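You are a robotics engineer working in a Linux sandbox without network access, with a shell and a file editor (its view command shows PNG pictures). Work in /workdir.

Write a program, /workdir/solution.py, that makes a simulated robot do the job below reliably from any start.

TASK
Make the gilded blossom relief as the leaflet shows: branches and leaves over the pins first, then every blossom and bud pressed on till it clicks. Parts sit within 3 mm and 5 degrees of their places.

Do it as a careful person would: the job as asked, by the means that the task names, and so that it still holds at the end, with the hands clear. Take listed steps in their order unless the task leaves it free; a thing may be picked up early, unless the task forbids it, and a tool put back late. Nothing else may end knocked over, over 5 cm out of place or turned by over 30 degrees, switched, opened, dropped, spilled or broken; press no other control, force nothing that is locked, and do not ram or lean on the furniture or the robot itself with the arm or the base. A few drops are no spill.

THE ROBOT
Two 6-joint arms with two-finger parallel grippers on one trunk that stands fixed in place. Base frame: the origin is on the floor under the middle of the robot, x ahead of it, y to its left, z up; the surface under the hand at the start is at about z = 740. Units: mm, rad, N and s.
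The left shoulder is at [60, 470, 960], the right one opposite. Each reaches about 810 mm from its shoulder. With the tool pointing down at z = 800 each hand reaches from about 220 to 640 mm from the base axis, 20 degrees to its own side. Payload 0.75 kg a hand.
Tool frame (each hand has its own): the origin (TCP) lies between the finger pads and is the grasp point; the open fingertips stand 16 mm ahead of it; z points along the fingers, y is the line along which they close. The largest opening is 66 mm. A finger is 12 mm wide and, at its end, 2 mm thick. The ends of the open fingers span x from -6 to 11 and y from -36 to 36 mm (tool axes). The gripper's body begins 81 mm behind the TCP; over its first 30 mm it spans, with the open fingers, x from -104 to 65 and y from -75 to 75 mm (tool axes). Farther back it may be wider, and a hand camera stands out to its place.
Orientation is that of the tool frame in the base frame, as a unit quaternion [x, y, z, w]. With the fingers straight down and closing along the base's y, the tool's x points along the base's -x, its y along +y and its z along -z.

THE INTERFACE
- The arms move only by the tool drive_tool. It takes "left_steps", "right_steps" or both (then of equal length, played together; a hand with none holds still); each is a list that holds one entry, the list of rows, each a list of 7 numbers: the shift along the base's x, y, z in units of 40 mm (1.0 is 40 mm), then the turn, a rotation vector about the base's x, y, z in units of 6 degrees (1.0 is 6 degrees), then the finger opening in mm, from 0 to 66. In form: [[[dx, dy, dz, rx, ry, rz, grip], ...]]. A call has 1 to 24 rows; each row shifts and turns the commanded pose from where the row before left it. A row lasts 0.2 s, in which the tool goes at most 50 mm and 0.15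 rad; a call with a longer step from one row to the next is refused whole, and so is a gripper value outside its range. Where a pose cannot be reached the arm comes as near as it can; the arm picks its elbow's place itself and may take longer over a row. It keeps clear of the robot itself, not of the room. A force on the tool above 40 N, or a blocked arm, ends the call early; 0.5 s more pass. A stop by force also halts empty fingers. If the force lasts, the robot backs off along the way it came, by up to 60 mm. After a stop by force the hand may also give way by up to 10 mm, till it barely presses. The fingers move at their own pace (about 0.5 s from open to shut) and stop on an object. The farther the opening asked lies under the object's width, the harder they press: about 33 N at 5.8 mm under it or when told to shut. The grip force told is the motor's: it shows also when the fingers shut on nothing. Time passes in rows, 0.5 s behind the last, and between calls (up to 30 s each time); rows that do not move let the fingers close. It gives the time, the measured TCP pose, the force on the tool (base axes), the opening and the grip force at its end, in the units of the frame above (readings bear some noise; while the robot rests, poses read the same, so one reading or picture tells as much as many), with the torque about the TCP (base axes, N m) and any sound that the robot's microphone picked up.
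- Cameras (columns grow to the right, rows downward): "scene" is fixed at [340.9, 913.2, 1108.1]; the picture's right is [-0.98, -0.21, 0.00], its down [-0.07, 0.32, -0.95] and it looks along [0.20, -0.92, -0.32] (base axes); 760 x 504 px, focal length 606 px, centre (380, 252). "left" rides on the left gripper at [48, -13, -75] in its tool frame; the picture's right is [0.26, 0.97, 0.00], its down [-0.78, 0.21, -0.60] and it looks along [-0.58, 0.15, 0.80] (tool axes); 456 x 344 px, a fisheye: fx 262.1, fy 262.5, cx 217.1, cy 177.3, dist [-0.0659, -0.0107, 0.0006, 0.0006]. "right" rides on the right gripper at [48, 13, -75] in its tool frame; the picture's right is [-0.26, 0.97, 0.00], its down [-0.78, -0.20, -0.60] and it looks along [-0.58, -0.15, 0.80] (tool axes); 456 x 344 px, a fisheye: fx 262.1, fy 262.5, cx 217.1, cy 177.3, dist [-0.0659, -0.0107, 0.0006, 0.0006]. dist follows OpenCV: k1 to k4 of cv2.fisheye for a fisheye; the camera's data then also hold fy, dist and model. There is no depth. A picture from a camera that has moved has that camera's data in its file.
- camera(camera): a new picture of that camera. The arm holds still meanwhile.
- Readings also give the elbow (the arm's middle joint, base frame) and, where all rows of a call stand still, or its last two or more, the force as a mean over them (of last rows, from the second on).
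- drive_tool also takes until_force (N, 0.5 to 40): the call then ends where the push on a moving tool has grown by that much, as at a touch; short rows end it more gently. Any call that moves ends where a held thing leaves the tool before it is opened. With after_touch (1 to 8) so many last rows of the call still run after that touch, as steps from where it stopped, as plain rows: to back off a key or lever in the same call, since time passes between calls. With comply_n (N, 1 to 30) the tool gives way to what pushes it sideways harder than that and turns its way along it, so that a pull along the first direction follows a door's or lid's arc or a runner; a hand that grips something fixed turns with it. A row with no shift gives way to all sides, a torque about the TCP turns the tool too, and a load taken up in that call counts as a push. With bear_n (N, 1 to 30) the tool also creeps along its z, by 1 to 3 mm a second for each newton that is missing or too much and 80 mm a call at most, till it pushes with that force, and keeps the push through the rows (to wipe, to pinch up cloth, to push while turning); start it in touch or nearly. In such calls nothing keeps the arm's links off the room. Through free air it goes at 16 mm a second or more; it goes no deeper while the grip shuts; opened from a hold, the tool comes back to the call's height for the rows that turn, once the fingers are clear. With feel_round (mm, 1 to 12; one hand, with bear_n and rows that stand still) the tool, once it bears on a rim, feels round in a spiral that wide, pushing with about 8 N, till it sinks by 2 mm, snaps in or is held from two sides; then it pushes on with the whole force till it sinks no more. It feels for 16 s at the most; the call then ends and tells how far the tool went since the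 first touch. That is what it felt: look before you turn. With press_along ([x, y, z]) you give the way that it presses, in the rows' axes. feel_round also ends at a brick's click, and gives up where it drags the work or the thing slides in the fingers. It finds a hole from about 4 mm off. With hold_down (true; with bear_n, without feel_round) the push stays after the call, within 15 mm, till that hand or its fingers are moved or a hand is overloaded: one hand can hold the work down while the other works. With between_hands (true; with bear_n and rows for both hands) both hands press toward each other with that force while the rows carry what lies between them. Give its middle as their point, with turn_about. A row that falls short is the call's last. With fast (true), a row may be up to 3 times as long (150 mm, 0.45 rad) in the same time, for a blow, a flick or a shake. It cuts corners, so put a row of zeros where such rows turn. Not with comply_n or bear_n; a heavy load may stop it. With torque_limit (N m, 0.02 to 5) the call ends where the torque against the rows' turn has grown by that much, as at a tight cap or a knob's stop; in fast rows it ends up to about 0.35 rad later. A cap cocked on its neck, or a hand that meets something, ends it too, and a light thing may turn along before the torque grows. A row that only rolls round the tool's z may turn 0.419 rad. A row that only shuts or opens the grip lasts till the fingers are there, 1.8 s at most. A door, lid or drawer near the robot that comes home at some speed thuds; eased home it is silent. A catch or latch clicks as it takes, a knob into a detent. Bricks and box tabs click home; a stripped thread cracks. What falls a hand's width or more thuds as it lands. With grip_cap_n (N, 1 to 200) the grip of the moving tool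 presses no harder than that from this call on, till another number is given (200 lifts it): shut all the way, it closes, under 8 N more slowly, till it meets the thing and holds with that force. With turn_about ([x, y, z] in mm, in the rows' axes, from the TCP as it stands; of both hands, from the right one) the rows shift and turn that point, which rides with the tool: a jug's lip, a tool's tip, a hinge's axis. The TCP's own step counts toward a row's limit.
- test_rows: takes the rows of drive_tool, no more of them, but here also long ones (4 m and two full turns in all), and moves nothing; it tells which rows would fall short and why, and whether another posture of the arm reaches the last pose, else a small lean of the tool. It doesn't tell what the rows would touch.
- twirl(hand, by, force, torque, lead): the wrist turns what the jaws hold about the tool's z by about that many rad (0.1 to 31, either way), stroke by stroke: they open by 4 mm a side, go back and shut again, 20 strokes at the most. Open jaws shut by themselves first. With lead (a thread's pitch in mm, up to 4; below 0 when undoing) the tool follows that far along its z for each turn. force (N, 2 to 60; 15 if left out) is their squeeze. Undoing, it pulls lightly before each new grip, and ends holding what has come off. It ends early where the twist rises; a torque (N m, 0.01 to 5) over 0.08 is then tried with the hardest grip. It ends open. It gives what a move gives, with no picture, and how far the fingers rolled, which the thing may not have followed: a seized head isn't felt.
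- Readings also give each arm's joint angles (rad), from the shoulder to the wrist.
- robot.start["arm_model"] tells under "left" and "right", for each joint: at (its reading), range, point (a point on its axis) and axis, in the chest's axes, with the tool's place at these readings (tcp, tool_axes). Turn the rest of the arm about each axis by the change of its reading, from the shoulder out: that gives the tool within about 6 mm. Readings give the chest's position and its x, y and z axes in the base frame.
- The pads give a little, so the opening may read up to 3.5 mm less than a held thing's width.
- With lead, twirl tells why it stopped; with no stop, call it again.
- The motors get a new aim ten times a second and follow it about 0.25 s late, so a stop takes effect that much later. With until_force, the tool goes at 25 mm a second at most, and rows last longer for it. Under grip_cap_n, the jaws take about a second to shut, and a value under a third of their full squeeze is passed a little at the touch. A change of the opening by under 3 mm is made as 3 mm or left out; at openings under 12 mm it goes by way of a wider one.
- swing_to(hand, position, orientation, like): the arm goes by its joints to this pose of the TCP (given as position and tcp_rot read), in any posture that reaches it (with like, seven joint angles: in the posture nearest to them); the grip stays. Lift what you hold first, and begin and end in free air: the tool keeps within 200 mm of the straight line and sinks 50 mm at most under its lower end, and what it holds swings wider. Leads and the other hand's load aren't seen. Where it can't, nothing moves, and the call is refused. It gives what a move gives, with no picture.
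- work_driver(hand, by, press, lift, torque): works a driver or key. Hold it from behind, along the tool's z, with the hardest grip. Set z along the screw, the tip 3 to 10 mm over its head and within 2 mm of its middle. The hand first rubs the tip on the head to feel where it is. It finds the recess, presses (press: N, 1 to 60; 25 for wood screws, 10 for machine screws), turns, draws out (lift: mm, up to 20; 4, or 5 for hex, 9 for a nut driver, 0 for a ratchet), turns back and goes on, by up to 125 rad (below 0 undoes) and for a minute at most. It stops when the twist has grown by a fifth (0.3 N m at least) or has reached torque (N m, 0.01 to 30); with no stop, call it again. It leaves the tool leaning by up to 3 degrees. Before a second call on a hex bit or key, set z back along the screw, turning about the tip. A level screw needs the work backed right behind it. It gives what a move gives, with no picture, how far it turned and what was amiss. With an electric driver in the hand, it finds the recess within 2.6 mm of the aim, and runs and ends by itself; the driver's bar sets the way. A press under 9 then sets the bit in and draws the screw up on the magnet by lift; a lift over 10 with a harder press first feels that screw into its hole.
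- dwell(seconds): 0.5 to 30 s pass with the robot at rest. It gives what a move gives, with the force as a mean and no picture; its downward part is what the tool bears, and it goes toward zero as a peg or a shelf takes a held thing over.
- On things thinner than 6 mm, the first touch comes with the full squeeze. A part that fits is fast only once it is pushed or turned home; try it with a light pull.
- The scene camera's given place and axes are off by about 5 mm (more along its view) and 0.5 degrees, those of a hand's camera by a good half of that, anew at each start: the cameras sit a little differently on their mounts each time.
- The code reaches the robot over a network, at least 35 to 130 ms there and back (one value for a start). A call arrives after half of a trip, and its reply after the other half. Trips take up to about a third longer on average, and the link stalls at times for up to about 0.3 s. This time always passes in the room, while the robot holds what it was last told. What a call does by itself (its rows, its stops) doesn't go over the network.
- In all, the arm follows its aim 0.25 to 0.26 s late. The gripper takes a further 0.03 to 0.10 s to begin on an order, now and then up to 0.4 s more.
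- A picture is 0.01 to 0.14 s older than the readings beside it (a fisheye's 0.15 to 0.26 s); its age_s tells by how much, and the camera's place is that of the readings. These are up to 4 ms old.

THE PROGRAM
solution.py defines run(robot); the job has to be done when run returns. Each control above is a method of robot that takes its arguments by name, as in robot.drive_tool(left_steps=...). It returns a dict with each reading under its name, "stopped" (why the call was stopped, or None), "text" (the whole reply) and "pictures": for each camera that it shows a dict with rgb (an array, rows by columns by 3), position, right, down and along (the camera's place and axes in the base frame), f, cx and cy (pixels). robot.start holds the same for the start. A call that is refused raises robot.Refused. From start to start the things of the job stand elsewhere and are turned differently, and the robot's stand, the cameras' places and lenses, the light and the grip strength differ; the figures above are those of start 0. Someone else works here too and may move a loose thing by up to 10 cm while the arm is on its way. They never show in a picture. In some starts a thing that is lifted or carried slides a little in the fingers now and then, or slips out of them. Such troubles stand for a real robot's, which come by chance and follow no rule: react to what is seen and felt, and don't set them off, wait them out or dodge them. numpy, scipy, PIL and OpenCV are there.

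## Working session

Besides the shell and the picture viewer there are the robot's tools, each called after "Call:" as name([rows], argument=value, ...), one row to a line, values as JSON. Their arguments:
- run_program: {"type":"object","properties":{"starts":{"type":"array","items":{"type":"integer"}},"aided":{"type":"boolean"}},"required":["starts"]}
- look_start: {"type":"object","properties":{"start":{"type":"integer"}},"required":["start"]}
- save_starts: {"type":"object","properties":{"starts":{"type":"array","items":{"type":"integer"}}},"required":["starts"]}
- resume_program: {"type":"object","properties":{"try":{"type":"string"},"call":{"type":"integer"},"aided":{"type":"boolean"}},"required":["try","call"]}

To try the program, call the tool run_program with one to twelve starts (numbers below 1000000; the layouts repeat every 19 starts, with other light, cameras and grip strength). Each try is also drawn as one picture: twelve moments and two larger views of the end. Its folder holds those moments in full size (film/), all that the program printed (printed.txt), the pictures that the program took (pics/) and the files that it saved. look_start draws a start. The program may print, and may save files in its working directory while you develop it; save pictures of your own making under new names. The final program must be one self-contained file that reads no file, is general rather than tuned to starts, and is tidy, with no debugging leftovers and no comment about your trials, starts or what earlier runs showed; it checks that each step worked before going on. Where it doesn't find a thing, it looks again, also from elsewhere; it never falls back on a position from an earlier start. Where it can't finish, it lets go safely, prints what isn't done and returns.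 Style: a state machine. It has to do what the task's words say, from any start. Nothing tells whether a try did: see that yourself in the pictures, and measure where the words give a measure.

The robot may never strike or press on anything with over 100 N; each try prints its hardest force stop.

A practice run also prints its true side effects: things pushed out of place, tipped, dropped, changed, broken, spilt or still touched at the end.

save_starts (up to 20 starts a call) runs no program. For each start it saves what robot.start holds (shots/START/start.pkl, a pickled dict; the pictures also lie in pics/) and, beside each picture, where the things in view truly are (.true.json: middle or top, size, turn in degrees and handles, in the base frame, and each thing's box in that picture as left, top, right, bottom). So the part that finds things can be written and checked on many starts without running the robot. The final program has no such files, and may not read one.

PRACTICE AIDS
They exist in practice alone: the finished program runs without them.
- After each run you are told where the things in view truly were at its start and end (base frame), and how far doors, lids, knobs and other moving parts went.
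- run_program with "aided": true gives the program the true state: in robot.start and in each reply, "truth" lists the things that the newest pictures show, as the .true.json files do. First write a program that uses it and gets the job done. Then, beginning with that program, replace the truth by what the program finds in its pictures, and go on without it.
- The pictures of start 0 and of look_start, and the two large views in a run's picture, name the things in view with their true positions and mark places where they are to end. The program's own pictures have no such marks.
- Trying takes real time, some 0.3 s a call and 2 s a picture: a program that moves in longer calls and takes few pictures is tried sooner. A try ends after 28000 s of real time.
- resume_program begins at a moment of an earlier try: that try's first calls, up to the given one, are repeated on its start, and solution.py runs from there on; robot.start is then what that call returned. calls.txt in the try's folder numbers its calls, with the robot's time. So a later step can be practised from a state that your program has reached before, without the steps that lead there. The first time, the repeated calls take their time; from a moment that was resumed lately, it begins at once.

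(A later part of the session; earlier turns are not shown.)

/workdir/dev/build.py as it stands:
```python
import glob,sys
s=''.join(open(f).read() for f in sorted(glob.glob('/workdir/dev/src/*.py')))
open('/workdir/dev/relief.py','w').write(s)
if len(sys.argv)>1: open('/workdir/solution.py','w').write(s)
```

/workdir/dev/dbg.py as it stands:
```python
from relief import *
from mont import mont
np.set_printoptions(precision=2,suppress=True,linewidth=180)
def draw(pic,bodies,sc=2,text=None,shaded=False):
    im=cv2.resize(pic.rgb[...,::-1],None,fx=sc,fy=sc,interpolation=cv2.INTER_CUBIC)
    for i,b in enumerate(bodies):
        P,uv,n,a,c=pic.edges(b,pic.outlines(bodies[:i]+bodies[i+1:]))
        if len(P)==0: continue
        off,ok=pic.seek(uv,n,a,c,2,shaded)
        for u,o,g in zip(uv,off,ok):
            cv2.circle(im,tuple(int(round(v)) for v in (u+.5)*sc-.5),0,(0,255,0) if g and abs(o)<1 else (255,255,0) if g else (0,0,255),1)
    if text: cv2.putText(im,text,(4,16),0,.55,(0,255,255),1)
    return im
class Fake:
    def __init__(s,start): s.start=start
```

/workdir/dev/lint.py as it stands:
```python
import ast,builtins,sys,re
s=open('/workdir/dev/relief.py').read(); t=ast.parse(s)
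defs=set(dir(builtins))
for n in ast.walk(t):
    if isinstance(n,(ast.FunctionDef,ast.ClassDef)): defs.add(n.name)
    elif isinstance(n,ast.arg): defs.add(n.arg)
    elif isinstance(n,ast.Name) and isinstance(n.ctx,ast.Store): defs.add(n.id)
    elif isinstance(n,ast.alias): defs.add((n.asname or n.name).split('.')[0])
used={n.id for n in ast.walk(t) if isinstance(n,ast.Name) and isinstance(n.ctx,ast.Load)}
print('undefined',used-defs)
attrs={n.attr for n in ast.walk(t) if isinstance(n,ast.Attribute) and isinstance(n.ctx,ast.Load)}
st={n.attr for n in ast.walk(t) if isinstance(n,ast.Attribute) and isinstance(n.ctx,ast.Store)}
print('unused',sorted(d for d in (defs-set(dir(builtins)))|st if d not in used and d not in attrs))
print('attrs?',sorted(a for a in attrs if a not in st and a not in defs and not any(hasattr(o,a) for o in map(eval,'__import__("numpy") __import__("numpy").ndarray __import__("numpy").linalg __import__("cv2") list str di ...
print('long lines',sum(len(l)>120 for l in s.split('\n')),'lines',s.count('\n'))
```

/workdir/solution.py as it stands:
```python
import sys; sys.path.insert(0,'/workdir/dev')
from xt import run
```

```bash
cd /workdir; cat dev/sm.py; cat dev/tracer.py; awk '/TRUTH after/{exit} {print}' runs/059_start418/trace.txt | grep -nE "check|inspect" | cut -c1-170 | head -120
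```

```text
import sys,glob,re,collections
for d in sorted(glob.glob('/workdir/runs/%s*'%sys.argv[1]),key=lambda d:(d[:18],int(d.split('start')[1]))):
    L=open(d+'/trace.txt').read().split('\n'); c=collections.Counter(); kind=None; ev=[]
    for l in L:
        w=l.split(' ')
        if l[:1].isupper():
            c[w[0]]+=1
            if w[0]=='PICK': kind=w[5][:2]
            if w[0] not in 'CALIBRATE PLAN_PULL CHOOSE PICK CARRY ALIGN INSERT FASTEN CHECK GAUGE SLIDE INSPECT PUT_BACK PLAN_PUSH FINISH SET_DOWN'.split(): ev.append('%s:%s%s'%(w[0][:4].lower(),kind,w[1] if w[0]!='WITHDRAW' else ''))
        if 'refit False' in l: ev.append('refit-'+kind)
        if 'settle failed' in l: ev.append('settle')
        if 'held' in l and '*' in l: c['slid']+=1
        if ' check ' in l and 'False' in l: c['badcheck']+=1
    out=[]
    for e in ev:
        if out and out[-1][0]==e: out[-1][1]+=1
        else: out.append([e,1])
    print(d.split('/')[-1],'picks',c['PICK'],'down',c['SET_DOWN'],'slides',c['SLIDE'],'slid',c['slid'],'badcheck',c['badcheck'],' '.join(e+('*%d'%n if n>1 else '') for e,n in out)[:600])
"""dev only: logs what the job does"""
import pickle,time,copy,sys,os
from dbg import *
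import relief as R
from rec import Rec,folder
STATES='calibrate search hunt drag plan_rake rake plan_pull slide choose pick carry align gauge insert fasten withdraw check press_home reopen set_down recover inspect straighten put_back plan_push finish'.split()
f2=lambda v,n=1:'['+' '.join('%.*f'%(n,x) for x in np.ravel(v))+']'
six=lambda P:f2(untwist(P)*[57.3,57.3,57.3,1,1,1])
class T: job=None; rec=None; k=0; fits=[]; nudges=[]; ms=[]; out=None
def log(*a): print(*a,file=T.out,flush=True)
def wrapm(cls,name,after=None,before=None):
    f=getattr(cls,name)
    def g(s,*a,**k):
        b=before(s,*a,**k) if before else None
        r=f(s,*a,**k)
        if after: after(s,r,b,*a,**k)
        return r
    g.__name__=name; setattr(cls,name,g)
def mark(view,body,shaded=False): view.marks=getattr(view,'marks',[])+[(body,shaded)]
def flush():
    v=getattr(T,'view',None)
    if v is not None:
        m=getattr(v,'marks',[]); cv2.imwrite('v%03d.jpg'%v.k,draw(v.picture,[b for b,_ in m],text='%d %s'%(v.k,v.state),shaded=any(s for _,s in m)),[1,88]); T.view=None
def install():
    def st(name):
        def b(j): T.state=name; name in('choose','rake','plan_pull','plan_push','recover','hunt','align','press_home','check') and not os.path.exists('ck/%d.pkl'%T.rec.n) and checkpoint(j,name); e=j.errand; log('%s #%d t%.0f sb%d'%(name.upper(),T.rec.n,T.rec.last['clock'],j.setbacks),*([e.arm.side,e.kind.name,f2(e.part.pose[:3,3],0),'tilt %.0f'%(e.grip.tilt/DEG),'->',e.place or ('upright' if e.spot is None else f2(e.spot[:2,3],0)),*(['lean %.0f w %.0f cost %.1f'%(lean_of(e.part.kind.attitude)/DEG,e.grip.width,e.grip.cost)] if e.part.kind is not e.part.kind.upright else [])] if name=='pick' else [j.stroke.arm.side,j.stroke.handle,f2(j.stroke.move,0),'from',f2(j.scene.state[24:]*[1,1,1,57.3]),'expect',f2(j.stroke.poses[-1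][:2,3]),round(yaw_of(j.stroke.poses[-1])/DEG),'tilt %.0f'%(180-lean_of(j.stroke.tool)/DEG)] if name=='slide' else []))
        wrapm(R.Job,name,before=b)
    for n in STATES+getattr(T,'more',[]):
        if hasattr(R.Job,n): st(n)
    def a(s,v,b,*x): flush(); T.k+=1; v.k=T.k; v.state=T.state; v.call=T.rec.n; T.view=v
    wrapm(R.Scene,'view',a)
    def a(s,r,b,view,others=(),anywhere=True):
        if r: mark(view,(s.relief(),inv(view.camera)@view.panel))
        if not r or b is None or apart(b,view.panel)>2 or T.state in('calibrate','slide') or T.last.score<.75: log('  v%d panel'%view.k,r,'%.2f %d'%(T.last.score,T.last.agreeing),f2(s.state[24:]*[1,1,1,57.3]),six(inv(b)@view.panel) if r else '',f2(view.arm.errors[:6]/DEG) if T.state=='calibrate' else '')
    wrapm(R.Scene,'find_panel',a,lambda s,*x,**k:setattr(T,'last',Match(None,None)) or s.panel)
    def a(s,r,b,*x,**k): T.last=max(T.last,r,key=lambda m:m.merit)
    wrapm(R.Scene,'fit_panel',a)
    def a(s,r,b,*x,**k): T.m=r; T.ms.append(r)
    wrapm(R.Picture,'match',a)
    def a(s,r,b,view,*x,**k):
        for p in r: mark(view,(p.kind.solids,inv(view.camera)@p.pose))
        log('  v%d parts'%view.k,' '.join(p.kind.name[:2] for p in r),'missing',[k.name[:2] for k in T.job.missing()],len(s.parts))
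    wrapm(R.Scene,'find_parts',a)
    def a(s,r,b,view,part,least): mark(view,(part.kind.solids,T.m.pose)); log('  v%d refit'%view.k,r,'%.2f %d'%(T.m.score,T.m.agreeing),six(inv(b)@part.pose))
    wrapm(R.Scene,'refit',a,lambda s,v,p,least:p.pose)
    def a(s,r,b,views,kind,middle,half):
        if r: mark(views[-1],(kind.bared,inv(views[-1].camera)@r[0].pose))
        ms=[]
        for m in r:
            if all(norm(m.pose[:3,2]-o.pose[:3,2])>.35 or apart(m.pose,o.pose)>10 for o in ms): ms.append(m)
        log('  v%d fallen%d %s:'%(views[-1].k,len(views),kind.name),' | '.join('%.2f %d %s lean %.0f'%(m.score,m.agreeing,f2(m.pose[:3,3]-[0,0,s.table],0),lean_of(m.pose)/DEG) for m in ms[:2]))
    wrapm(R.Scene,'find_fallen',a)
    def a(s,r,b,kind,P):
        p=s.parts[-1]; mid=apply(P,[0,0,kind.level])
        near=sorted([t for t in T.rec.truth or [] if t['name']==kind.name],key=lambda t:norm(np.array(t['centre'])[:2]-mid[:2]))[:1]
        log('  ADDED',p.kind.name,f2(mid,0),'lean %.0f'%(lean_of(P)/DEG),'floor %.1f'%(p.pose[2,3]-s.table),'panel' if s.on_panel(mid) else '',*['TRUE %s tilt %s'%(f2(t['centre'],0),t.get('tilt')) for t in near])
    wrapm(R.Scene,'add_fallen',a)
    def a(s,r,b,errand,hold):
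        if errand.part.kind is not errand.part.kind.upright or lean_of(r[0]@hold.pose)>.05: log('    landing',f2(errand.spot[:3,3],0),'n',len(r),'tilt %.0f'%(180-lean_of(r[0])/DEG),'lean %.0f'%(lean_of(r[0]@hold.pose)/DEG),f2(errand.arm.angles_for(r[0]),2))
    wrapm(R.Planner,'landing',a)
    def a(s,r,b,place):
        if r: t=s.scene.panel@place.filled@r[2]; log('    turning',place,'%.1f'%(place.askew/DEG),r[0].side,'tilt %.0f'%(r[1].tilt/DEG),'room %.1f'%min(s.room(x,r[1].opening,s.columns(place)) for x in (t,s.scene.panel@place.filled@frame(rz(-place.askew))@r[2])))
        else: log('    turning',place,'NO WAY')
    wrapm(R.Planner,'turning',a)
    def a(s,r,b,view,hold):
        m=max(T.ms,key=lambda m:m.merit); P=view.arm.fingers@hold.pose; kind=hold.kind
        mark(view,(kind.solids,P),True); log('  v%d held %.2f %d w%.1f%s'%(view.k,m.score,m.agreeing,view.arm.opening,'*'*(len(T.ms)>1)),six(inv(b)@hold.pose))
        T.fits.append(dict(what='held',state=T.state,k=view.k,call=view.call,kind=kind.name,pose=P,before=view.arm.fingers@b,fingers=view.arm.fingers,opening=view.arm.opening,panel=inv(view.camera)@s.panel,filled=[p.filled for p in s.places],seat=T.job.seat))
    wrapm(R.Scene,'fit_held',a,lambda s,v,h:setattr(T,'ms',[]) or h.pose)
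    wrapm(R.Hold,'gauge',lambda s,r,b,eye,by:log('    gauged %.1f'%by))
    def a(s,r,b,view,place):
        if view.panel is None or not T.ms: return
        T.m=max(T.ms,key=lambda m:m.merit)
        P=inv(view.camera)@view.panel; e=inv(P@place.pose)@T.m.pose; e=frame(rz(-round(yaw_of(e)/place.kind.period)*place.kind.period))@e if 0 else e@frame(rz(-round(yaw_of(e)/place.kind.period)*place.kind.period))
        if T.state!='inspect': mark(view,(place.kind.solids,T.m.pose))
        if T.state!='inspect' or not r or abs(place.askew)>2*DEG: log('  v%d check'%view.k,place,r,'%.2f %d'%(T.m.score,T.m.agreeing),six(e))
        T.fits.append(dict(what='check',k=view.k,call=view.call,kind=place.kind.name,place=s.places.index(place),good=r,pose=T.m.pose,error=e,score=T.m.score,fingers=view.arm.fingers,opening=view.arm.opening,panel=P,filled=[p.filled for p in s.places]))
    wrapm(R.Scene,'check_place',a,lambda *x:setattr(T,'ms',[]))
    def where(j):
        if j.hold is None or j.seat is None or T.state=='set_down': return ''
        e=inv(j.panel)@j.arm.tool()@j.hold.pose; d=j.panel[:3,:3]@(e[:3,3]-j.seat[:3,3]); d=rz(-j.arm.bearing(j.arm.tool()[:3,3]))@d
        return f2([d[0],d[1],e[2,3]])
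    def a(s,r,b,step,point=TIP,free=True,**k):
        T.nudges.append(dict(side=s.side,state=T.state,free=free,step=step,went=apply(s.tool(),point)-b[0],angles=b[1],aim=b[2],angles1=s.angles,aim1=s.aim,point=point,force=s.force,call=T.rec.n))
        if T.state=='set_down' and not free: T.trail.append('F'+f2(s.force,0))
        if T.state in('insert','gauge'): T.trail.append(where(T.job)+('' if free else 'F%.0f'%s.force[2]))
        if T.state=='slide' and not free: T.trail.append(f2(s.force,0)+'w%.0f'%s.opening)
    wrapm(R.Arm,'nudge',a,lambda s,step,point=TIP,*x,**k:(apply(s.tool(),point),s.angles,s.aim))
    def a(s,r,b,force,point=TIP):
        if force: T.trail.append('P%d%s%s%s'%(force,where(T.job),f2(s.force,0),'!' if s.clicked else ''))
        elif T.trail: log('   ',*T.trail); T.trail=[]
    wrapm(R.Arm,'press',a)
    wrapm(R.Job,'let_go',before=lambda s,**k:s.errand.place and T.state=='fasten' and T.trail.append('end'+where(s)))
    def a(s,r,b,goal,tol,point=TIP,*x,**k):
        if T.state=='rake': log('    rake settle',f2(s.arm.miss(goal,point)),f2(s.arm.force))
        if not r: log('    settle failed',f2(s.arm.miss(goal,point)),s.arm.halted,f2(s.arm.force))
    wrapm(R.Job,'settle',a)
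    def a(s,r,b,w):
        if w==0: log('    shut',s.opening)
    wrapm(R.Arm,'set_grip',a)
    def a(s,r,b,tools,*x,**k):
        if T.state in('rake',) or (T.state=='straighten' and k.get('free') is False): log('    move end',f2(s.miss(tools[-1])),f2(s.force),s.halted,'w%.1f'%s.opening)
    wrapm(R.Arm,'move',a)
    T.trail=[]; T.state='start'
class Pk(pickle.Pickler):
    def persistent_id(s,o):
        if type(o) is R.Kind: return ('k',o.name)
        if isinstance(o,Rec): return ('r',)
class Un(pickle.Unpickler):
    def persistent_load(s,i): return T.rec if i[0]=='r' else {k.name:k for k in R.KINDS+[R.PANEL]}[i[1]]
def checkpoint(j,name):
    os.makedirs('ck',exist_ok=True); Pk(open('ck/%d.pkl'%T.rec.n,'wb')).dump((j,name,T.k))
def restore(run,call):
    import glob
    j,name,T.k=Un(open(folder(run)+'/ck/%d.pkl'%call,'rb')).load(); T.rec.n=T.rec.first=call
    for a in j.arms: a.errors=j.scene.state[j.scene.share[a]]
    new=R.Job.__new__(R.Job); return j,name
def go(j,state):
    first=j.calibrate; j.calibrate=lambda:(delattr(j,'calibrate'),getattr(j,state))[1]; j.run()
def run(robot,setup=None,resume=None):
    T.out=open('trace.txt','w'); install(); T.rec=Rec(robot,log); t=time.time()
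    if resume: T.job,name=restore(*resume); setup=setup or (lambda j:go(j,name))
    else: T.job=R.Job(T.rec)
    try:
        (setup or R.Job.run)(T.job)
    finally:
        flush(); T.rec.save(); pickle.dump((T.fits,T.nudges),open('fits.pkl','wb')); print('calls',T.rec.n,'views',T.k,'clock',T.rec.last['clock'],'cpu %.0f'%time.process_time(),'wall %.0f'%(time.time()-t))
81:  v38 check thick branch at (-75, -52) True 0.95 332 [0.7 0.4 0.1 0.3 0.3 -0.1]
96:  v44 check long branch at (48, 29) True 0.96 406 [0.2 -0.1 -0.2 0.2 0.4 -0.8]
111:  v50 check forked branch at (-82, 25) True 0.96 493 [-0.2 0.1 -0.2 0.0 -0.2 0.4]
126:  v56 check bent branch at (58, -52) True 0.96 403 [0.4 -0.5 -0.1 0.8 0.3 -1.3]
145:  v64 check leaf rosette at (-40, -87) True 0.92 209 [-0.2 0.1 0.1 0.7 0.6 0.0]
160:  v70 check leaf rosette at (-20, 60) True 0.96 204 [-0.3 0.0 0.2 -0.0 -0.2 0.6]
189:  v80 check leaf rosette at (85, 0) True 0.96 197 [-0.4 0.1 -0.3 0.1 1.0 -0.2]
192:  v81 check leaf rosette at (-40, -87) False 0.41 50 [0.1 0.3 0.9 0.9 0.6 0.1]
194:  v82 check leaf rosette at (-40, -87) False 0.00 0 [-0.0 -0.0 0.1 -0.0 -0.0 0.0]
212:  v89 check white blossom at (25, -55) True 0.92 169 [-0.0 0.4 -0.8 0.1 0.2 -0.1]
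231:  v95 check white blossom at (75, 50) True 0.79 144 [-0.6 -0.6 -0.3 0.1 -0.1 -0.4]
249:  v101 check white blossom at (-45, -35) True 0.92 162 [-0.4 0.1 -0.2 -0.2 -0.1 -0.3]
266:  v107 check white blossom at (-105, -70) True 0.93 164 [-0.7 0.2 0.2 -0.4 -0.1 -0.6]
293:  v117 check white blossom at (-75, 55) True 0.94 174 [-0.3 0.1 -0.3 0.1 0.1 -0.2]
310:  v123 check pink blossom at (90, -50) True 0.89 141 [-0.2 -0.7 -0.4 0.9 0.1 1.6]
328:  v129 check pink blossom at (30, 85) True 0.94 144 [0.4 -0.3 -1.0 0.3 0.1 -0.1]
345:  v135 check pink blossom at (20, 8) True 0.89 141 [-0.4 -0.0 -0.9 0.5 -0.0 0.6]
364:  v141 check pink blossom at (-88, -5) True 0.90 135 [0.0 0.5 0.2 0.0 -0.1 -0.2]
381:  v147 check pink blossom at (-125, 36) True 0.94 150 [-0.1 0.0 0.0 0.1 0.0 -0.1]
402:  v154 check bud at (85, 0) True 0.83 71 [1.3 0.8 -0.0 -0.1 0.4 -0.8]
424:  v160 check bud at (-40, -87) True 0.84 78 [1.0 1.1 0.0 -0.3 0.2 -0.5]
446:  v166 check bud at (-20, 60) True 0.84 77 [1.0 -0.1 0.0 0.0 0.5 -0.4]
449:  v167 check leaf rosette at (-40, -87) False 0.00 0 [0.0 0.0 0.1 0.0 -0.0 0.0]
450:  v167 check pink blossom at (90, -50) False 0.00 0 [0.0 0.0 -0.4 0.0 0.0 0.0]
451:  v167 check white blossom at (25, -55) False 0.00 0 [0.0 -0.0 -0.8 0.0 0.0 -0.0]
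```

```bash
cd /workdir; awk '/TRUTH after/{exit} {print}' runs/059_start78/trace.txt | tail -210 | cut -c1-200 | head -150
```

```text
  v132 check pink blossom at (20, 8) True 0.92 143 [-0.4 0.2 -0.8 0.3 -0.1 0.5]
CHOOSE #815 t963 sb0
PICK #815 t963 sb0 right pink blossom [576 -220 740] tilt 18 -> pink blossom at (-88, -5)
  v133 refit True 0.90 107 [0.0 -0.0 -0.8 1.7 -1.5 0.1]
  v134 refit True 0.88 136 [-0.1 -0.1 -0.0 -0.1 -0.1 0.7]
    shut 27.5
CARRY #824 t974 sb0
ALIGN #826 t977 sb0
  v135 held 0.77 126 w27.5* [0.2 -0.8 0.0 0.2 1.3 0.6]
  v136 held 0.73 119 w27.5* [-0.3 0.1 -0.3 -0.3 0.1 0.3]
INSERT #831 t981 sb0
FASTEN #839 t990 sb0
  v137 held 0.86 127 w27.5 [-0.2 -0.2 0.6 -0.2 0.0 0.4]
   #842 drive_tool None ['heard: snap']
    [2.1 -1.7 45.5] [-0.7 1.3 40.5] [-1.1 0.9 39.4] [-2.5 -0.8 38.2] [-2.8 1.2 37.3] [-1.5 0.5 34.5]F2 [-1.5 0.2 30.7]F2 P7[-1.4 0.7 30.0][3 6 11]!
    end[-1.5 1.2 30.1]
CHECK #846 t996 sb0
  v138 check pink blossom at (-88, -5) True 0.91 148 [0.1 -0.1 -0.2 0.3 -0.2 0.1]
CHOOSE #849 t998 sb0
PICK #849 t998 sb0 right pink blossom [655 -430 740] tilt 25 -> pink blossom at (-125, 36)
  v139 refit True 0.89 109 [0.0 -0.1 -0.1 0.8 -0.5 0.5]
  v140 refit True 0.81 133 [-0.1 -0.3 0.3 -0.4 -0.6 1.1]
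    shut 27.5
CARRY #858 t1010 sb0
ALIGN #860 t1016 sb0
  v141 held 0.72 124 w27.5* [0.0 -2.3 0.6 1.0 -0.8 0.4]
  v142 held 0.75 126 w27.5* [0.5 1.1 0.0 -0.2 0.1 0.1]
INSERT #866 t1020 sb0
FASTEN #874 t1029 sb0
  v143 held 0.78 130 w27.5 [-1.3 0.6 -0.6 -0.6 -0.2 0.4]
   #878 drive_tool None ['heard: snap']
    [-0.6 -0.6 41.9] [-1.2 -0.1 40.1] [-1.1 -0.1 38.3]F-3 [-1.7 0.2 35.4]F-2 [-0.8 -0.2 33.6]F-2 [-0.8 -0.4 32.5]F-0 [-0.7 -0.4 31.9]F3 P7[-2.6 -0.5 30.5][2 1 5] P12[-3.4 -0.6 29.4][8 16 11]!
    end[-3.5 -0.4 29.2]
CHECK #882 t1036 sb0
  v144 panel True 0.90 537 [356.5 -43.0 740.5 -96.6] [0.0 -0.0 -0.0 2.1 -0.8 -0.2] 
  v144 check pink blossom at (-125, 36) True 0.94 148 [0.4 -0.2 -1.0 0.2 -0.0 0.1]
CHOOSE #885 t1038 sb0
PICK #885 t1038 sb0 right bud [496 -402 740] tilt 0 -> bud at (85, 0)
  v145 refit True 0.95 82 [-0.0 -0.1 0.0 0.2 -1.8 -0.1]
  v146 refit True 0.92 82 [-0.0 0.1 0.0 0.3 0.1 -0.0]
    shut 14.5
CARRY #895 t1051 sb0
ALIGN #897 t1055 sb0
  v147 held 0.78 35 w14.5* [0.5 12.2 -0.4 1.0 -1.0 -1.0]
CARRY #899 t1056 sb1
ALIGN #900 t1058 sb1
  v148 held 0.76 32 w14.5 [0.6 -0.6 0.0 0.5 0.1 -0.9]
  v149 held 0.79 34 w14.5 [-0.0 0.0 0.0 0.0 0.1 0.1]
GAUGE #908 t1064 sb1
    [1.2 5.0 42.1] [-0.0 5.0 40.0] [0.2 4.5 37.0]F2 [-0.2 4.0 33.8]F2 [-1.3 4.3 30.9]F5
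INSERT #915 t1072 sb1
FASTEN #923 t1080 sb1
  v150 held 0.90 43 w14.5 [-1.3 -0.4 0.0 0.7 -0.4 -0.7]
  v150 panel True 0.73 765 [356.1 -43.6 740.5 -96.8] [0.1 0.0 0.0 -0.4 0.2 0.3] 
    [-0.8 -0.2 43.1] [0.8 0.4 41.2] [-0.3 -0.2 39.8] [-2.6 -0.4 38.5] [-3.8 -0.6 36.8] [-1.8 -0.7 33.7]F2 [-1.5 0.4 31.6]F2 P7[-1.2 -0.7 30.3][1 3 9] P12[-4.8 -1.1 26.2][2 2 8]
WITHDRAW #928 t1086 sb1
ALIGN #930 t1088 sb2
  v151 held 0.84 31 w14.2* [-2.8 -20.6 -0.4 3.7 -0.6 1.5]
CARRY #932 t1089 sb3
ALIGN #934 t1093 sb3
  v152 held 0.86 38 w14.2 [-1.0 -1.6 -0.0 0.3 0.0 -0.8]
  v153 held 0.82 31 w14.2 [0.0 0.3 0.0 -0.1 0.0 0.2]
GAUGE #939 t1096 sb3
    [3.2 4.4 41.5] [0.6 4.6 40.4] [-0.3 4.5 37.6]F1 [-0.9 4.8 34.6]F2 [-2.8 4.9 30.3]F2
INSERT #946 t1104 sb3
FASTEN #954 t1113 sb3
  v154 held 0.85 35 w14.2 [0.1 0.8 0.0 -0.0 -0.2 0.4]
  v154 panel True 0.75 944 [357.0 -43.6 740.3 -96.6] [-0.2 0.0 -0.0 0.3 -0.9 -0.1] 
    [-2.7 0.1 41.4] [-2.4 -0.5 40.2] [-1.3 -0.7 39.7] [-2.1 -0.2 39.6] [-2.2 -0.0 37.0]F1 [-2.2 0.2 34.8]F2 [-2.4 0.1 31.1]F3 P7[-4.0 -1.7 27.5][0 1 9] P12[-4.9 -1.4 24.7][-2 -1 16]
WITHDRAW #959 t1118 sb3
ALIGN #961 t1120 sb4
  v155 held 0.81 38 w14.2 [1.7 -1.2 -0.0 -0.6 -0.5 -0.9]
GAUGE #963 t1120 sb4
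    [-1.0 5.2 41.7] [-0.2 4.8 37.4]F2 [0.4 3.4 35.3]F2 [2.9 3.1 33.3]F2 [0.8 4.6 30.7]F1
INSERT #971 t1129 sb4
FASTEN #978 t1136 sb4
  v156 held 0.85 56 w14.2* [1.5 -8.9 -1.5 -0.5 0.2 5.3]
WITHDRAW #980 t1137 sb4
    [0.9 0.3 44.3] [-2.7 0.7 38.3] [-1.5 0.6 38.6] [0.6 1.3 37.1]F3 [-1.6 1.6 35.0]F1 [-1.7 1.3 32.1]F2
ALIGN #982 t1140 sb5
  v157 held 0.91 60 w14.2 [0.2 -0.4 0.0 -0.0 0.3 0.2]
GAUGE #984 t1141 sb5
    gauged -3.3
    [0.6 5.0 40.5] [2.0 4.2 39.9]F2 [0.2 4.3 37.3]F2 [-0.3 3.6 34.7]F3 [-1.1 3.5 32.9]F4 [-1.0 3.4 32.9]F9
INSERT #993 t1150 sb5
FASTEN #1009 t1166 sb5
  v158 held 0.81 43 w13.3* [0.7 0.5 0.0 0.7 1.4 6.7]
  v158 panel True 0.70 925 [357.1 -43.7 740.3 -96.6] [-0.1 0.1 -0.0 -0.3 -0.5 0.3] 
WITHDRAW #1011 t1167 sb5
    [-0.5 -1.5 39.9] [-0.6 -1.1 40.0] [-2.5 -0.8 39.1] [-1.9 -0.9 38.9] [-3.4 -0.8 35.4]F-1 [-3.2 -1.0 35.2]F7 [-3.2 -0.8 35.2]F3 [-3.1 -0.9 35.3]F7 [-2.4 -0.9 35.1]F8 [-1.0 -0.8 34.4]F9 [1.8 -0.9 34.
ALIGN #1013 t1170 sb6
  v159 held 0.73 38 w13.3* [-0.2 -0.8 0.0 -0.1 0.0 -0.5]
  v160 held 0.85 46 w13.3 [-0.6 0.0 0.0 0.0 0.0 1.3]
  v160 panel True 0.74 957 [357.8 -43.6 740.3 -96.8] [-0.1 0.0 -0.1 -0.1 0.1 0.0] 
GAUGE #1019 t1175 sb6
    gauged 4.0
    [2.5 3.9 41.2] [2.4 3.9 41.2] [1.3 4.1 41.1] [0.1 4.3 41.3] [0.2 4.3 41.3]F7
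INSERT #1026 t1183 sb6
WITHDRAW #1043 t1200 sb6
    [-2.7 0.3 42.6] [-4.0 0.4 38.9] [-3.4 -0.9 38.6] [-4.1 -0.8 38.9] [-3.7 0.4 39.6] [-2.1 0.1 37.3]F4 [-2.1 0.1 37.3]F10 [-2.1 0.2 37.3]F4 [-1.9 0.1 37.3]F6 [-1.8 0.1 37.2]F10 [0.8 0.1 36.1]F8 [0.9 
ALIGN #1045 t1202 sb7
  v161 held 0.84 43 w13.3* [-1.5 0.1 -0.0 -0.4 0.1 2.0]
  v161 panel True 0.74 903 [357.6 -43.6 740.3 -96.7] [-0.2 0.1 0.0 -0.4 -0.8 0.6] 
  v162 held 0.82 37 w13.3* [-0.2 -0.0 -0.0 0.1 0.1 -2.0]
INSERT #1051 t1207 sb7
WITHDRAW #1065 t1221 sb7
    [-0.5 0.2 42.9] [-2.4 -0.3 38.8] [-2.5 -0.4 38.7] [-2.2 -0.3 38.5] [-2.2 -0.3 38.6] [-0.3 -0.3 37.2]F2 [0.4 -0.3 36.4]F6 [0.4 -0.3 36.5]F6 [0.4 -0.4 36.4]F7 [1.1 -0.1 36.3]F10 [1.2 -0.0 36.4]F11 [
SET_DOWN #1067 t1224 sb8
    landing [510 -400 740] n 1 tilt 3 lean 18 [0.16 -0.66 1.37 -0.01 0.93 0.07]
  v163 held 0.85 50 w13.3* [-1.5 -0.6 -0.0 1.7 -2.1 -2.9]
    landing [510 -400 740] n 1 tilt 13 lean 9 [0.13 -0.58 1.21 0.08 1.15 -0.01]
    F[-8 -0 2] F[-12 -2 8]
  v164 refit True 0.96 95 [-0.0 -0.0 0.0 -3.7 6.2 -0.2]
PLAN_PULL #1083 t1240 sb8
CHOOSE #1083 t1240 sb8
PICK #1083 t1240 sb8 right bud [418 -308 740] tilt 0 -> bud at (85, 0)
  v165 refit True 0.95 84 [-0.0 -0.1 0.0 0.7 -0.7 -0.1]
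  v166 refit True 0.87 81 [0.0 -0.0 0.0 -0.2 -0.5 0.0]
    shut 14.5
CARRY #1093 t1251 sb8
ALIGN #1095 t1254 sb8
  v167 held 0.77 36 w14.5* [2.2 3.0 -0.0 0.1 -0.2 2.9]
  v168 held 0.91 42 w14.5 [-1.1 -2.1 0.0 0.8 0.1 -1.7]
  v169 held 0.91 40 w14.5 [0.0 0.2 0.0 -0.1 -0.0 0.1]
GAUGE #1105 t1262 sb8
    gauged -0.6
    [-0.5 4.3 39.5] [-0.2 4.5 37.5]F2 [0.9 4.7 36.6]F1 [2.1 4.7 35.6]F8
INSERT #1111 t1268 sb8
FASTEN #1119 t1277 sb8
  v170 held 0.91 39 w14.5 [-0.4 -2.9 -0.0 0.5 -0.1 -0.0]
  v170 panel True 0.71 774 [356.5 -43.3 740.1 -96.6] [0.0 -0.1 0.0 -0.1 0.2 -0.4] 
   #1123 drive_tool None ['heard: snap']
    [-0.1 1.3 43.5] [-0.6 -0.8 43.0] [-1.8 -0.7 39.3] [-1.7 0.4 39.1] [-1.3 0.2 37.0]F2 [-0.5 0.2 36.0]F2 [-1.4 0.2 33.9]F3 [-1.3 0.1 31.5]F3 P7[-0.8 -0.3 31.1][2 4 8] P12[-0.9 -0.1 30.1][5 6 15]!
    end[-0.8 0.0 30.0]
CHECK #1127 t1285 sb8
  v171 check bud at (85, 0) True 0.73 59 [1.0 -0.1 -0.0 0.3 -0.1 -0.1]
CHOOSE #1130 t1287 sb0
PICK #1130 t1287 sb0 right bud [508 -393 740] tilt 0 -> bud at (-40, -87)
  v172 refit True 0.95 83 [-0.0 -0.1 0.0 0.1 -0.5 -0.2]
  v173 refit True 0.95 87 [-0.0 0.0 -0.0 -1.0 -0.5 -0.1]
    shut 14.2
CARRY #1140 t1298 sb0
ALIGN #1142 t1302 sb0
  v174 held 0.86 37 w14.2 [-0.6 0.3 -0.0 1.9 0.2 0.6]
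  v175 held 0.79 34 w14.2 [-0.5 0.1 -0.0 0.2 -0.3 0.1]
GAUGE #1148 t1306 sb0
    gauged -1.3
    [0.5 4.5 41.2] [0.2 4.7 39.6]F2 [-0.1 4.7 36.5]F1 [0.2 4.7 35.0]F7 [0.4 4.8 34.9]F9
INSERT #1155 t1314 sb0
FASTEN #1166 t1325 sb0
```

```bash
cd /workdir/dev; python3 build.py x; python3 lint.py; wc /workdir/solution.py; grep -nE "open\(|import |print\(|pickle|truth|TODO|debug" /workdir/solution.py; sed -n 1,420p /workdir/solution.py
```

```text
undefined set()
unused ['_', '__str__']
attrs? ['Refused', 'as_matrix', 'as_rotvec', 'default_rng', 'drive_tool', 'from_matrix', 'from_quat', 'uniform']
long lines 0 lines 2286
  2286  14267 115823 /workdir/solution.py
9:from functools import cache, cached_property
10:from itertools import chain, combinations, islice, permutations, product
12:import cv2
13:import numpy as np
14:from scipy.linalg import block_diag
15:from scipy.optimize import linear_sum_assignment
16:from scipy.spatial.transform import Rotation
2167:    def reopen(self):
2282:        print('Not done: %s.' % '; '.join(filter(None, [self.trouble] + faults)) if faults else 'The relief is made.')
"""Makes the gilded blossom relief.

The hand cameras find the panel and the parts by laying solid models of them on the pictures, and the same fits keep
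the arms calibrated. The panel is drawn within reach, the branches and the leaf rosettes are threaded over its pins,
every blossom and bud is pressed on till it clicks, and the panel is pushed back. `Job` is the state machine.

Lengths are in mm, angles in rad and forces in N. A pose is a 4 x 4 matrix, in the base frame unless told otherwise.
"""
from functools import cache, cached_property
from itertools import chain, combinations, islice, permutations, product

import cv2
import numpy as np
from scipy.linalg import block_diag
from scipy.optimize import linear_sum_assignment
from scipy.spatial.transform import Rotation

UP = np.array([0., 0., 1.])
DEG = np.pi / 180


# ---------------------------------------------------------------- geometry

def first(items):
    return items[0]


def rx(a):
    return np.array([[1, 0, 0], [0, np.cos(a), -np.sin(a)], [0, np.sin(a), np.cos(a)]])


def ry(a):
    return np.array([[np.cos(a), 0, np.sin(a)], [0, 1, 0], [-np.sin(a), 0, np.cos(a)]])


def rz(a):
    return np.array([[np.cos(a), -np.sin(a), 0], [np.sin(a), np.cos(a), 0], [0, 0, 1]])


def expm(vector):
    return cv2.Rodrigues(np.asarray(vector, float))[0]


def logm(matrix):
    return Rotation.from_matrix(matrix).as_rotvec()


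def frame(rotation=np.eye(3), position=(0, 0, 0)):
    pose = np.eye(4)
    pose[:3, :3], pose[:3, 3] = rotation, position
    return pose


def shift(*position):
    return frame(position=np.ravel(position))


def flat(x, y, z, yaw):
    """A level pose."""
    return frame(rz(yaw), (x, y, z))


def inv(pose):
    return frame(pose[:3, :3].T, -pose[:3, :3].T @ pose[:3, 3])


def apply(pose, points):
    return np.asarray(points) @ pose[:3, :3].T + pose[:3, 3]


def twist(six):
    """The pose for a rotation vector followed by a shift."""
    return frame(expm(six[:3]), six[3:])


def untwist(pose):
    return np.r_[logm(pose[:3, :3]), pose[:3, 3]]


def yaw_of(pose):
    return np.arctan2(pose[1, 0] - pose[0, 1], pose[0, 0] + pose[1, 1])


def heading_of(vector):
    return np.arctan2(vector[1], vector[0])


def lean_of(pose):
    return np.arccos(np.clip(pose[2, 2], -1, 1))


def wrap(angle, period=2 * np.pi):
    return (angle + period / 2) % period - period / 2


def norm(vector):
    return np.linalg.norm(vector, axis=-1)


def apart(a, b):
    """The level distance between two poses."""
    return norm(a[:2, 3] - b[:2, 3])


def spread(*sigmas):
    """A covariance from standard deviations."""
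    return np.diag(np.square(np.hstack(sigmas)))


def pointing(heading, tilt):
    """A tool that points down, leans out towards the heading and closes across it."""
    return rz(heading) @ ry(np.pi - tilt)


def way_between(a, b):
    """Evenly spaced poses from one to another."""
    turn = logm(b[:3, :3] @ a[:3, :3].T)
    return [frame(expm(turn * share) @ a[:3, :3], a[:3, 3] + (b - a)[:3, 3] * share) for share in np.linspace(0, 1, 8)]


# ---------------------------------------------------------------- what the things look like

COLOURS = {'table': (160, 150, 135), 'gold': (195, 140, 45), 'pin': (38, 27, 17), 'wood': (80, 52, 36),
           'pink': (215, 112, 118), 'ruby': (135, 42, 48), 'white': (240, 220, 190), 'amber': (205, 145, 42),
           'green': (120, 160, 75), 'red': (160, 38, 30), 'finger': (35, 30, 25)}
MATERIAL = {name: number for number, name in enumerate(COLOURS)}
CIRCLE = np.stack([np.cos(np.arange(32) * np.pi / 16), np.sin(np.arange(32) * np.pi / 16)], 1)


class Hull:
    """A convex solid given by its corners. Among others it is drawn as if it lay `lift` mm higher."""

    def __init__(self, colour, corners, lift=0):
        self.colour, self.corners = colour, np.asarray(corners, float)
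        self.middle = self.corners.mean(0)
        self.radius = norm(self.corners - self.middle).max()
        self.key = self.middle + lift * UP

    def placed(self, pose):
        solid = Hull(self.colour, apply(pose, self.corners))
        solid.key = apply(pose, self.key)
        return solid

    def rim(self, eye):
        """The outline as seen from a point."""
        rays = self.corners - eye
        rays /= norm(rays)[:, None]
        axis = rays.mean(0) / norm(rays.mean(0))
        if (rays @ axis).min() < .05:
            axis = -UP
        side = np.cross(axis, [.6, .8, .013])
        seen = np.stack([rays @ side, rays @ np.cross(axis, side)], 1) / np.maximum(rays @ axis, 1e-3)[:, None]
        return self.corners[cv2.convexHull(seen.astype(np.float32) * 1000, returnPoints=False)[:, 0]]


class Ellipsoid:
    """A solid like `Hull`, given by its middle and its half axes."""

    def __init__(self, colour, middle, axes, lift=0):
        self.colour, self.middle, self.axes = colour, np.asarray(middle, float), np.asarray(axes, float)
        self.radius = norm(self.axes.T).max()
        self.key = self.middle + lift * UP

    def placed(self, pose):
        solid = Ellipsoid(self.colour, apply(pose, self.middle), pose[:3, :3] @ self.axes)
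        solid.key = apply(pose, self.key)
        return solid

    def rim(self, eye):
        c = np.linalg.solve(self.axes, eye - self.middle)
        a = np.cross(c, [.6, .8, .013])
        b = np.cross(c, a)
        circle = CIRCLE @ np.array([a / norm(a), b / norm(b)]) * np.sqrt(max(1 - 1 / (c @ c), 1e-6))
        return (c / (c @ c) + circle) @ self.axes.T + self.middle


def moved(solids, pose):
    return [solid.placed(pose) for solid in solids]


def lathe(colour, x, y, profile, lift=0):
    """A round solid from pairs of radius and height."""
    return Hull(colour, [(x + r * c, y + r * s, z) for r, z in profile for c, s in CIRCLE], lift)


def hole(x, y, radius, height, lift):
    return lathe('pin', x, y, [(radius, height), (radius, height + .02)], lift)


def ring(colour, x, y, radius, height):
    return [lathe(colour, x, y, [(radius, 0), (radius, height)]), hole(x, y, 4.2, height, 18), hole(x, y, 4.2, 0, -18)]


def petals(colour, count, out, height, rise, sizes):
    turns = [rz(2 * np.pi * k / count) for k in range(count)]
    return [Ellipsoid(colour, turn @ [out, 0, height], turn @ ry(-rise) @ np.diag(sizes)) for turn in turns]


FINGER_TIP = np.array([(x, y, 16.9) for x in (-1.1, 8.9) for y in (-.1, 1.85)])
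FINGER_WAIST = np.array([(x, y, -35) for x in (-19.8, 19.2) for y in (5.05, 24.5)])
FINGER_ROOT = np.array([(x, y, z) for x in (-21, 21)
                        for y, z in ((4.6, -30), (23, -30), (33, -35), (37, -44), (37, -64), (7, -64))])


def finger_solids(opening):
    """Both fingers' wedges, then their roots, in the tool's axes."""
    return [Hull('finger', (corners + [0, opening / 2, 0]) * [1, side, 1])
            for corners in (np.vstack([FINGER_TIP, FINGER_WAIST]), FINGER_ROOT) for side in (1, -1)]


class Kind:
    """A sort of thing. Its origin is on its underside; `discs` (x, y, radius, top) cover it.

    It looks alike in `folds` turns, and its colour shows at about the height `level`. `skin` is points on it, and
    `bared` is how it looks when light falls on its underside."""

    def __init__(self, name, colour, solids, folds, level, discs, holes=((0, 0),)):
        self.name, self.colour, self.solids, self.level, self.upright = name, colour, solids, level, self
        self.period, self.attitude, self.bared = 2 * np.pi / folds, np.eye(4), solids
        self.turns = [frame(rz(yaw)) for yaw in np.linspace(0, 2 * np.pi, min(folds, 24), False)]
        self.discs, self.holes = np.array(discs, float), np.array(holes, float)
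        self.skin = np.vstack([solid.rim(solid.middle + eye) for solid in solids for eye in np.eye(3) * 1e4])
        self.skin[:, 2] = np.minimum(self.skin[:, 2], self.discs[:, 3].max())
        self.radius = norm(self.skin[:, :2]).max()
        self.cell = 5. if self.radius > 150 else 2. if self.radius > 40 else 1.25
        self.yaws = np.linspace(0, self.period, int(np.ceil(self.period * self.radius / self.cell / 2.5)), False)

    @cached_property
    def plans(self):
        return self.stencils(1e4 * UP)

    def stencils(self, eye):
        """For each yaw, weights on a level grid as the eye sees it: over 0 on the kind's colour, under 0 round it."""
        half, stencils = int(1.1 * self.radius / self.cell) + 7, []
        for yaw in self.yaws:
            inside = np.zeros((2 * half + 1,) * 2, np.uint8)
            for solid in self.solids:
                if solid.colour == self.colour:
                    rays = solid.rim(eye @ rz(yaw)) @ rz(yaw).T - eye
                    rim = (eye + rays * (self.level - eye[2]) / rays[:, 2:])[:, :2] / self.cell + half
                    rim = rim - (rim - rim.mean(0)) * .04
                    cv2.fillPoly(inside, [np.round(rim * 16).astype(np.int32)], 1, shift=4)
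            halo = cv2.dilate(inside, cv2.getStructuringElement(cv2.MORPH_ELLIPSE, (9, 9))) - inside
            stencils.append((inside / inside.sum() - halo / halo.sum()).astype(np.float32))
        return stencils


class Tumbled(Kind):
    """A kind as it lies after a fall; `attitude` is the upright kind's pose in its axes."""

    def __init__(self, upright, rotation):
        heights = upright.skin @ rotation[2]
        attitude = frame(rotation, (*-rotation[:2, 2] * upright.level, -heights.min()))
        middles = apply(attitude, upright.discs[:, [0, 1, 3]] * (1, 1, .5))
        radii = np.hypot(upright.discs[:, 2], upright.discs[:, 3] / 2)
        discs = np.c_[middles[:, :2], radii, np.minimum(middles[:, 2] + radii, np.ptp(heights))]
        super().__init__('tumbled ' + upright.name, upright.colour, moved(upright.bared, attitude), 1,
                         np.ptp(heights) / 2, discs)
        self.upright, self.attitude = upright, attitude


def blossom(name, colour, heart, out, length, width):
    crown = petals(colour, 5, out, 10.9, .22, (length, width, 1.5))
    crown.append(Ellipsoid(heart, (0, 0, 11.7), np.diag([4.53, 4.53, 3.2]), 14))
    socket = [(7.3, 0), (7.3, 8)]
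    kind = Kind(name, colour, crown + [lathe('pin', 0, 0, socket, -14)], 5, 11, [(0, 0, out + length, 14)])
    kind.bared = crown + [lathe(colour, 0, 0, socket, -14), hole(0, 0, 2.4, 0, -40)]
    return kind


def branch(name, holes, *limbs):
    """Limbs are chains of (u, v, width, height) in the panel's axes; the origin lies between the holes."""
    middle = np.mean(holes, 0)
    holes = holes - middle
    section = [(-1, 0), (1, 0)] + [(np.cos(a), .5 + .5 * np.sin(a)) for a in np.linspace(0, np.pi, 11)]
    solids, discs, spans = [], [(x, y, 9, 9) for x, y in holes], []
    for limb in limbs:
        knots = np.array(limb, float) - [*middle, 0, 0]
        for a, b in zip(knots, knots[1:]):
            length = norm((b - a)[:2])
            step = (b - a) / length
            a, b = [end + inset * step if norm(holes - end[:2]).min() < 1 else end for end, inset in ((a, 6), (b, -6))]
            across = np.array([-step[1], step[0]])
            solids.append(Hull('wood', [(*(k[:2] + across * s * k[2] / 2), z * k[3])
                                        for k in (a, b) for s, z in section]))
            discs += [(x, y, w / 2 + .5, h) for x, y, w, h in np.linspace(a, b, int(length / 5) + 1)]
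            spans.append((a, b))
    for x, y in holes:
        solids += ring('wood', x, y, 8.9, 9)
    kind = Kind(name, 'wood', solids, 1, 5, discs, holes)
    kind.spans, kind.middle = spans, middle
    return kind


WHITE = blossom('white blossom', 'white', 'amber', 10.36, 7.58, 6.87)
PINK = blossom('pink blossom', 'pink', 'ruby', 9.25, 6.05, 5.78)
BUD = Kind('bud', 'red', [lathe('red', 0, 0, [(7.48, 0), (7.48, 11)]), hole(0, 0, 2.8, 0, -20),
                          Ellipsoid('red', (0, 0, 10), np.diag([7.95, 7.95, 8.6]))], 360, 10, [(0, 0, 8, 19)])
LEAF = Kind('leaf rosette', 'green',
            petals('green', 6, 12.41, 5, .138, (6.92, 4.72, 2.94)) + ring('green', 0, 0, 8.4, 8.2),
            6, 5, [(0, 0, 19.3, 8.2)])
BRANCHES = [
    branch('thick branch', [(-105, -70), (-45, -35)],
           [(-141.8, -99.9, 15.4, 9.3), (-105, -70, 14.6, 9.1), (-73.1, -57.9, 14.1, 9.4), (-45, -35, 13.3, 9.4),
            (-18.2, -19.9, 13, 9)]),
    branch('long branch', [(20, 8), (75, 50)],
           [(-6.3, -12.2, 12.9, 8.9), (20, 8, 12.1, 8.8), (44.6, 34.2, 11, 9.2), (75, 50, 10.5, 8.6),
            (105.8, 64.2, 9.2, 9), (133.2, 92.4, 8.1, 8.8)],
           [(44.6, 33.6, 7.8, 6.2), (42.1, 56, 5.9, 6.2), (34.3, 75.5, 4.2, 6.2)],
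           [(108, 63.7, 7.5, 6.2), (135.9, 56.2, 4.5, 6.2)]),
    branch('forked branch', [(-88, -5), (-75, 55)],
           [(-77.9, -44.1, 12.6, 8.9), (-88, -5, 11.8, 8.6), (-87.8, 26.1, 10.3, 9.2), (-75, 55, 9.4, 8.9),
            (-62, 96.2, 8.1, 9)],
           [(-86.9, 26.1, 7.3, 6.2), (-60, 30.2, 6, 6.2), (-40, 45.8, 4.3, 6.2)],
           [(-88.7, 26, 7.4, 6.2), (-102.1, 26.1, 5.9, 6.2), (-116.1, 32.1, 4, 6.2)]),
    branch('bent branch', [(25, -55), (90, -50)],
           [(-14.3, -35.8, 12.9, 8.7), (25, -55, 12, 8.6), (58.2, -46.9, 10.8, 9.1), (90, -50, 9.5, 8.6),
            (136.1, -29.8, 8.7, 8.7)],
           [(58.8, -45.4, 7.5, 6.2), (72.1, -20.9, 4.3, 6.2)])]
CLICKING = [BUD, PINK, WHITE]
PETALLED = [LEAF, PINK, WHITE]  # these sit on one pin, and their turn on it shows
KINDS = BRANCHES + [LEAF] + CLICKING


@cache
def attitudes(kind):
    """A kind turned over in steps, a branch about its length."""
    if kind in BRANCHES:
        length = np.r_[kind.spans[0][0][:2] / norm(kind.spans[0][0][:2]), 0]
        turns = [expm(length * angle) for angle in np.arange(1, 8) * np.pi / 4]
    else:
        spins = [0] if kind is BUD else [0, kind.period / 2]
        turns = [ry(lean * DEG) @ rz(spin) for lean in (30, 60, 90, 120, 150) for spin in spins] + [ry(np.pi)]
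    return [kind] + [Tumbled(kind, turn) for turn in turns]


# The leaflet's design, in the panel's axes: u along its long side, v up the picture.
LEAF_PINS = [(-20, 60), (85, 0), (-40, -87)]
PINK_PINS = [(-125, 36), (-88, -5), (20, 8), (30, 85), (90, -50)]
WHITE_PINS = [(-105, -70), (-75, 55), (-45, -35), (25, -55), (75, 50)]
PINS = np.array(LEAF_PINS + PINK_PINS + WHITE_PINS, float)
HALF_PANEL = np.array([149.3, 109.1])
FACE, SHOULDER, PIN_TOP = 20., 29., 36.2  # heights over the table: the panel, the step in a pin, a pin's tip
PIN_TIP = [(2.44, 28.5)] + [(2.44 * np.cos(a), 32.7 + 3.3 * np.sin(a)) for a in np.linspace(0, 1.45, 5)]
PANEL = Kind('panel', 'gold',
             [Hull('gold', [(*(HALF_PANEL * (u, v)), z) for u in (-1, 1) for v in (-1, 1) for z in (0, FACE)], -1e6)]
             + [lathe('pin', u, v, [(3.65, FACE), (3.65, 28.5)], -4) for u, v in PINS]
             + [lathe('pin', u, v, PIN_TIP) for u, v in PINS],
             2, FACE, [(0, 0, norm(HALF_PANEL), 0)] + [(u, v, 3.7, PIN_TOP) for u, v in PINS])


# ---------------------------------------------------------------- pictures

def shades(rgb):
    """Brightness and two colour differences, all logarithmic."""
    log = np.log(np.asarray(rgb, np.float32) + 12)
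    return np.stack([.2 * log.sum(-1), log[..., 0] - log[..., 1], .7 * (log[..., 1] - log[..., 2])], -1)


SHADES = shades(list(COLOURS.values()))


def sample(image, pixels):
    return cv2.remap(image, pixels.astype(np.float32), None, cv2.INTER_LINEAR, borderMode=cv2.BORDER_REPLICATE)


class Match:
    """A model laid on a picture: its pose in the camera's axes, how sure that is, and how well the edges agree."""

    def __init__(self, pose, covariance, agreeing=0, visible=0):
        self.pose, self.covariance, self.agreeing, self.visible = pose, covariance, agreeing, visible
        self.score = agreeing / (visible + 4)
        self.merit = agreeing * self.score


class Picture:
    """A picture of a hand's fisheye camera. Bodies are pairs of solids and a pose in the camera's axes."""

    def __init__(self, data):
        self.rgb = np.asarray(data['rgb'])
        self.size = np.array(self.rgb.shape[1::-1])
        u, _, vt = np.linalg.svd(np.array([data['right'], data['down'], data['along']], float).T)
        self.told = frame(u @ vt, data['position'])
        self.focal = np.array([data['f'], data['fy']])
        self.centre = np.array([data['cx'], data['cy']])
        self.lens = np.r_[data['dist'][::-1], 1]
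        self.shades = shades(self.rgb)
        self.light = (self.rgb.astype(np.float32) / 255) ** 2.2 * 255
        self.hidden = np.zeros(self.size[::-1] * 2, bool)

    def project(self, points):
        off = np.maximum(np.hypot(points[..., 0], points[..., 1]), 1e-9)
        angle = np.minimum(np.arctan2(off, points[..., 2]), 1.6)
        return points[..., :2] * (angle * np.polyval(self.lens, angle ** 2) / off)[..., None] * self.focal + self.centre

    def shows(self, pixels):
        """Which pixels lie within the lens's circle and aren't hidden."""
        inside = ((pixels > 4) & (pixels < self.size - 5)).all(-1) & (norm(pixels - self.size / 2) < 236)
        return inside & ~self.lookup(self.hidden, pixels)

    def lookup(self, fine, pixels):
        """Reads an image of twice the picture's resolution."""
        at = np.clip(np.round(pixels * 2 + .5).astype(int), 0, self.size * 2 - 1)
        return fine[at[..., 1], at[..., 0]]

    def outlines(self, bodies, own=False):
        """For each solid in front of the camera: its distance, `own`, its material, its rim and the rim's pixels."""
        found = []
        for solids, pose in bodies:
            eye = inv(pose)[:3, 3]
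            for solid in solids:
                middle = apply(pose, solid.middle)
                if middle[2] + solid.radius < .5 * norm(middle):
                    continue
                rim = solid.rim(eye)
                rim = np.vstack([rim, rim[:1]])
                rays = (rim - eye) / norm(rim - eye)[:, None]
                way = np.r_[0, np.cumsum(norm(np.diff(rays, axis=0)) + 1e-9)] * self.focal[0]
                steps = np.linspace(0, way[-1], max(12, int(way[-1] / (5 if solid.radius > 100 else 1.6))), False)
                rim = np.stack([np.interp(steps, way, column) for column in rim.T], 1)
```

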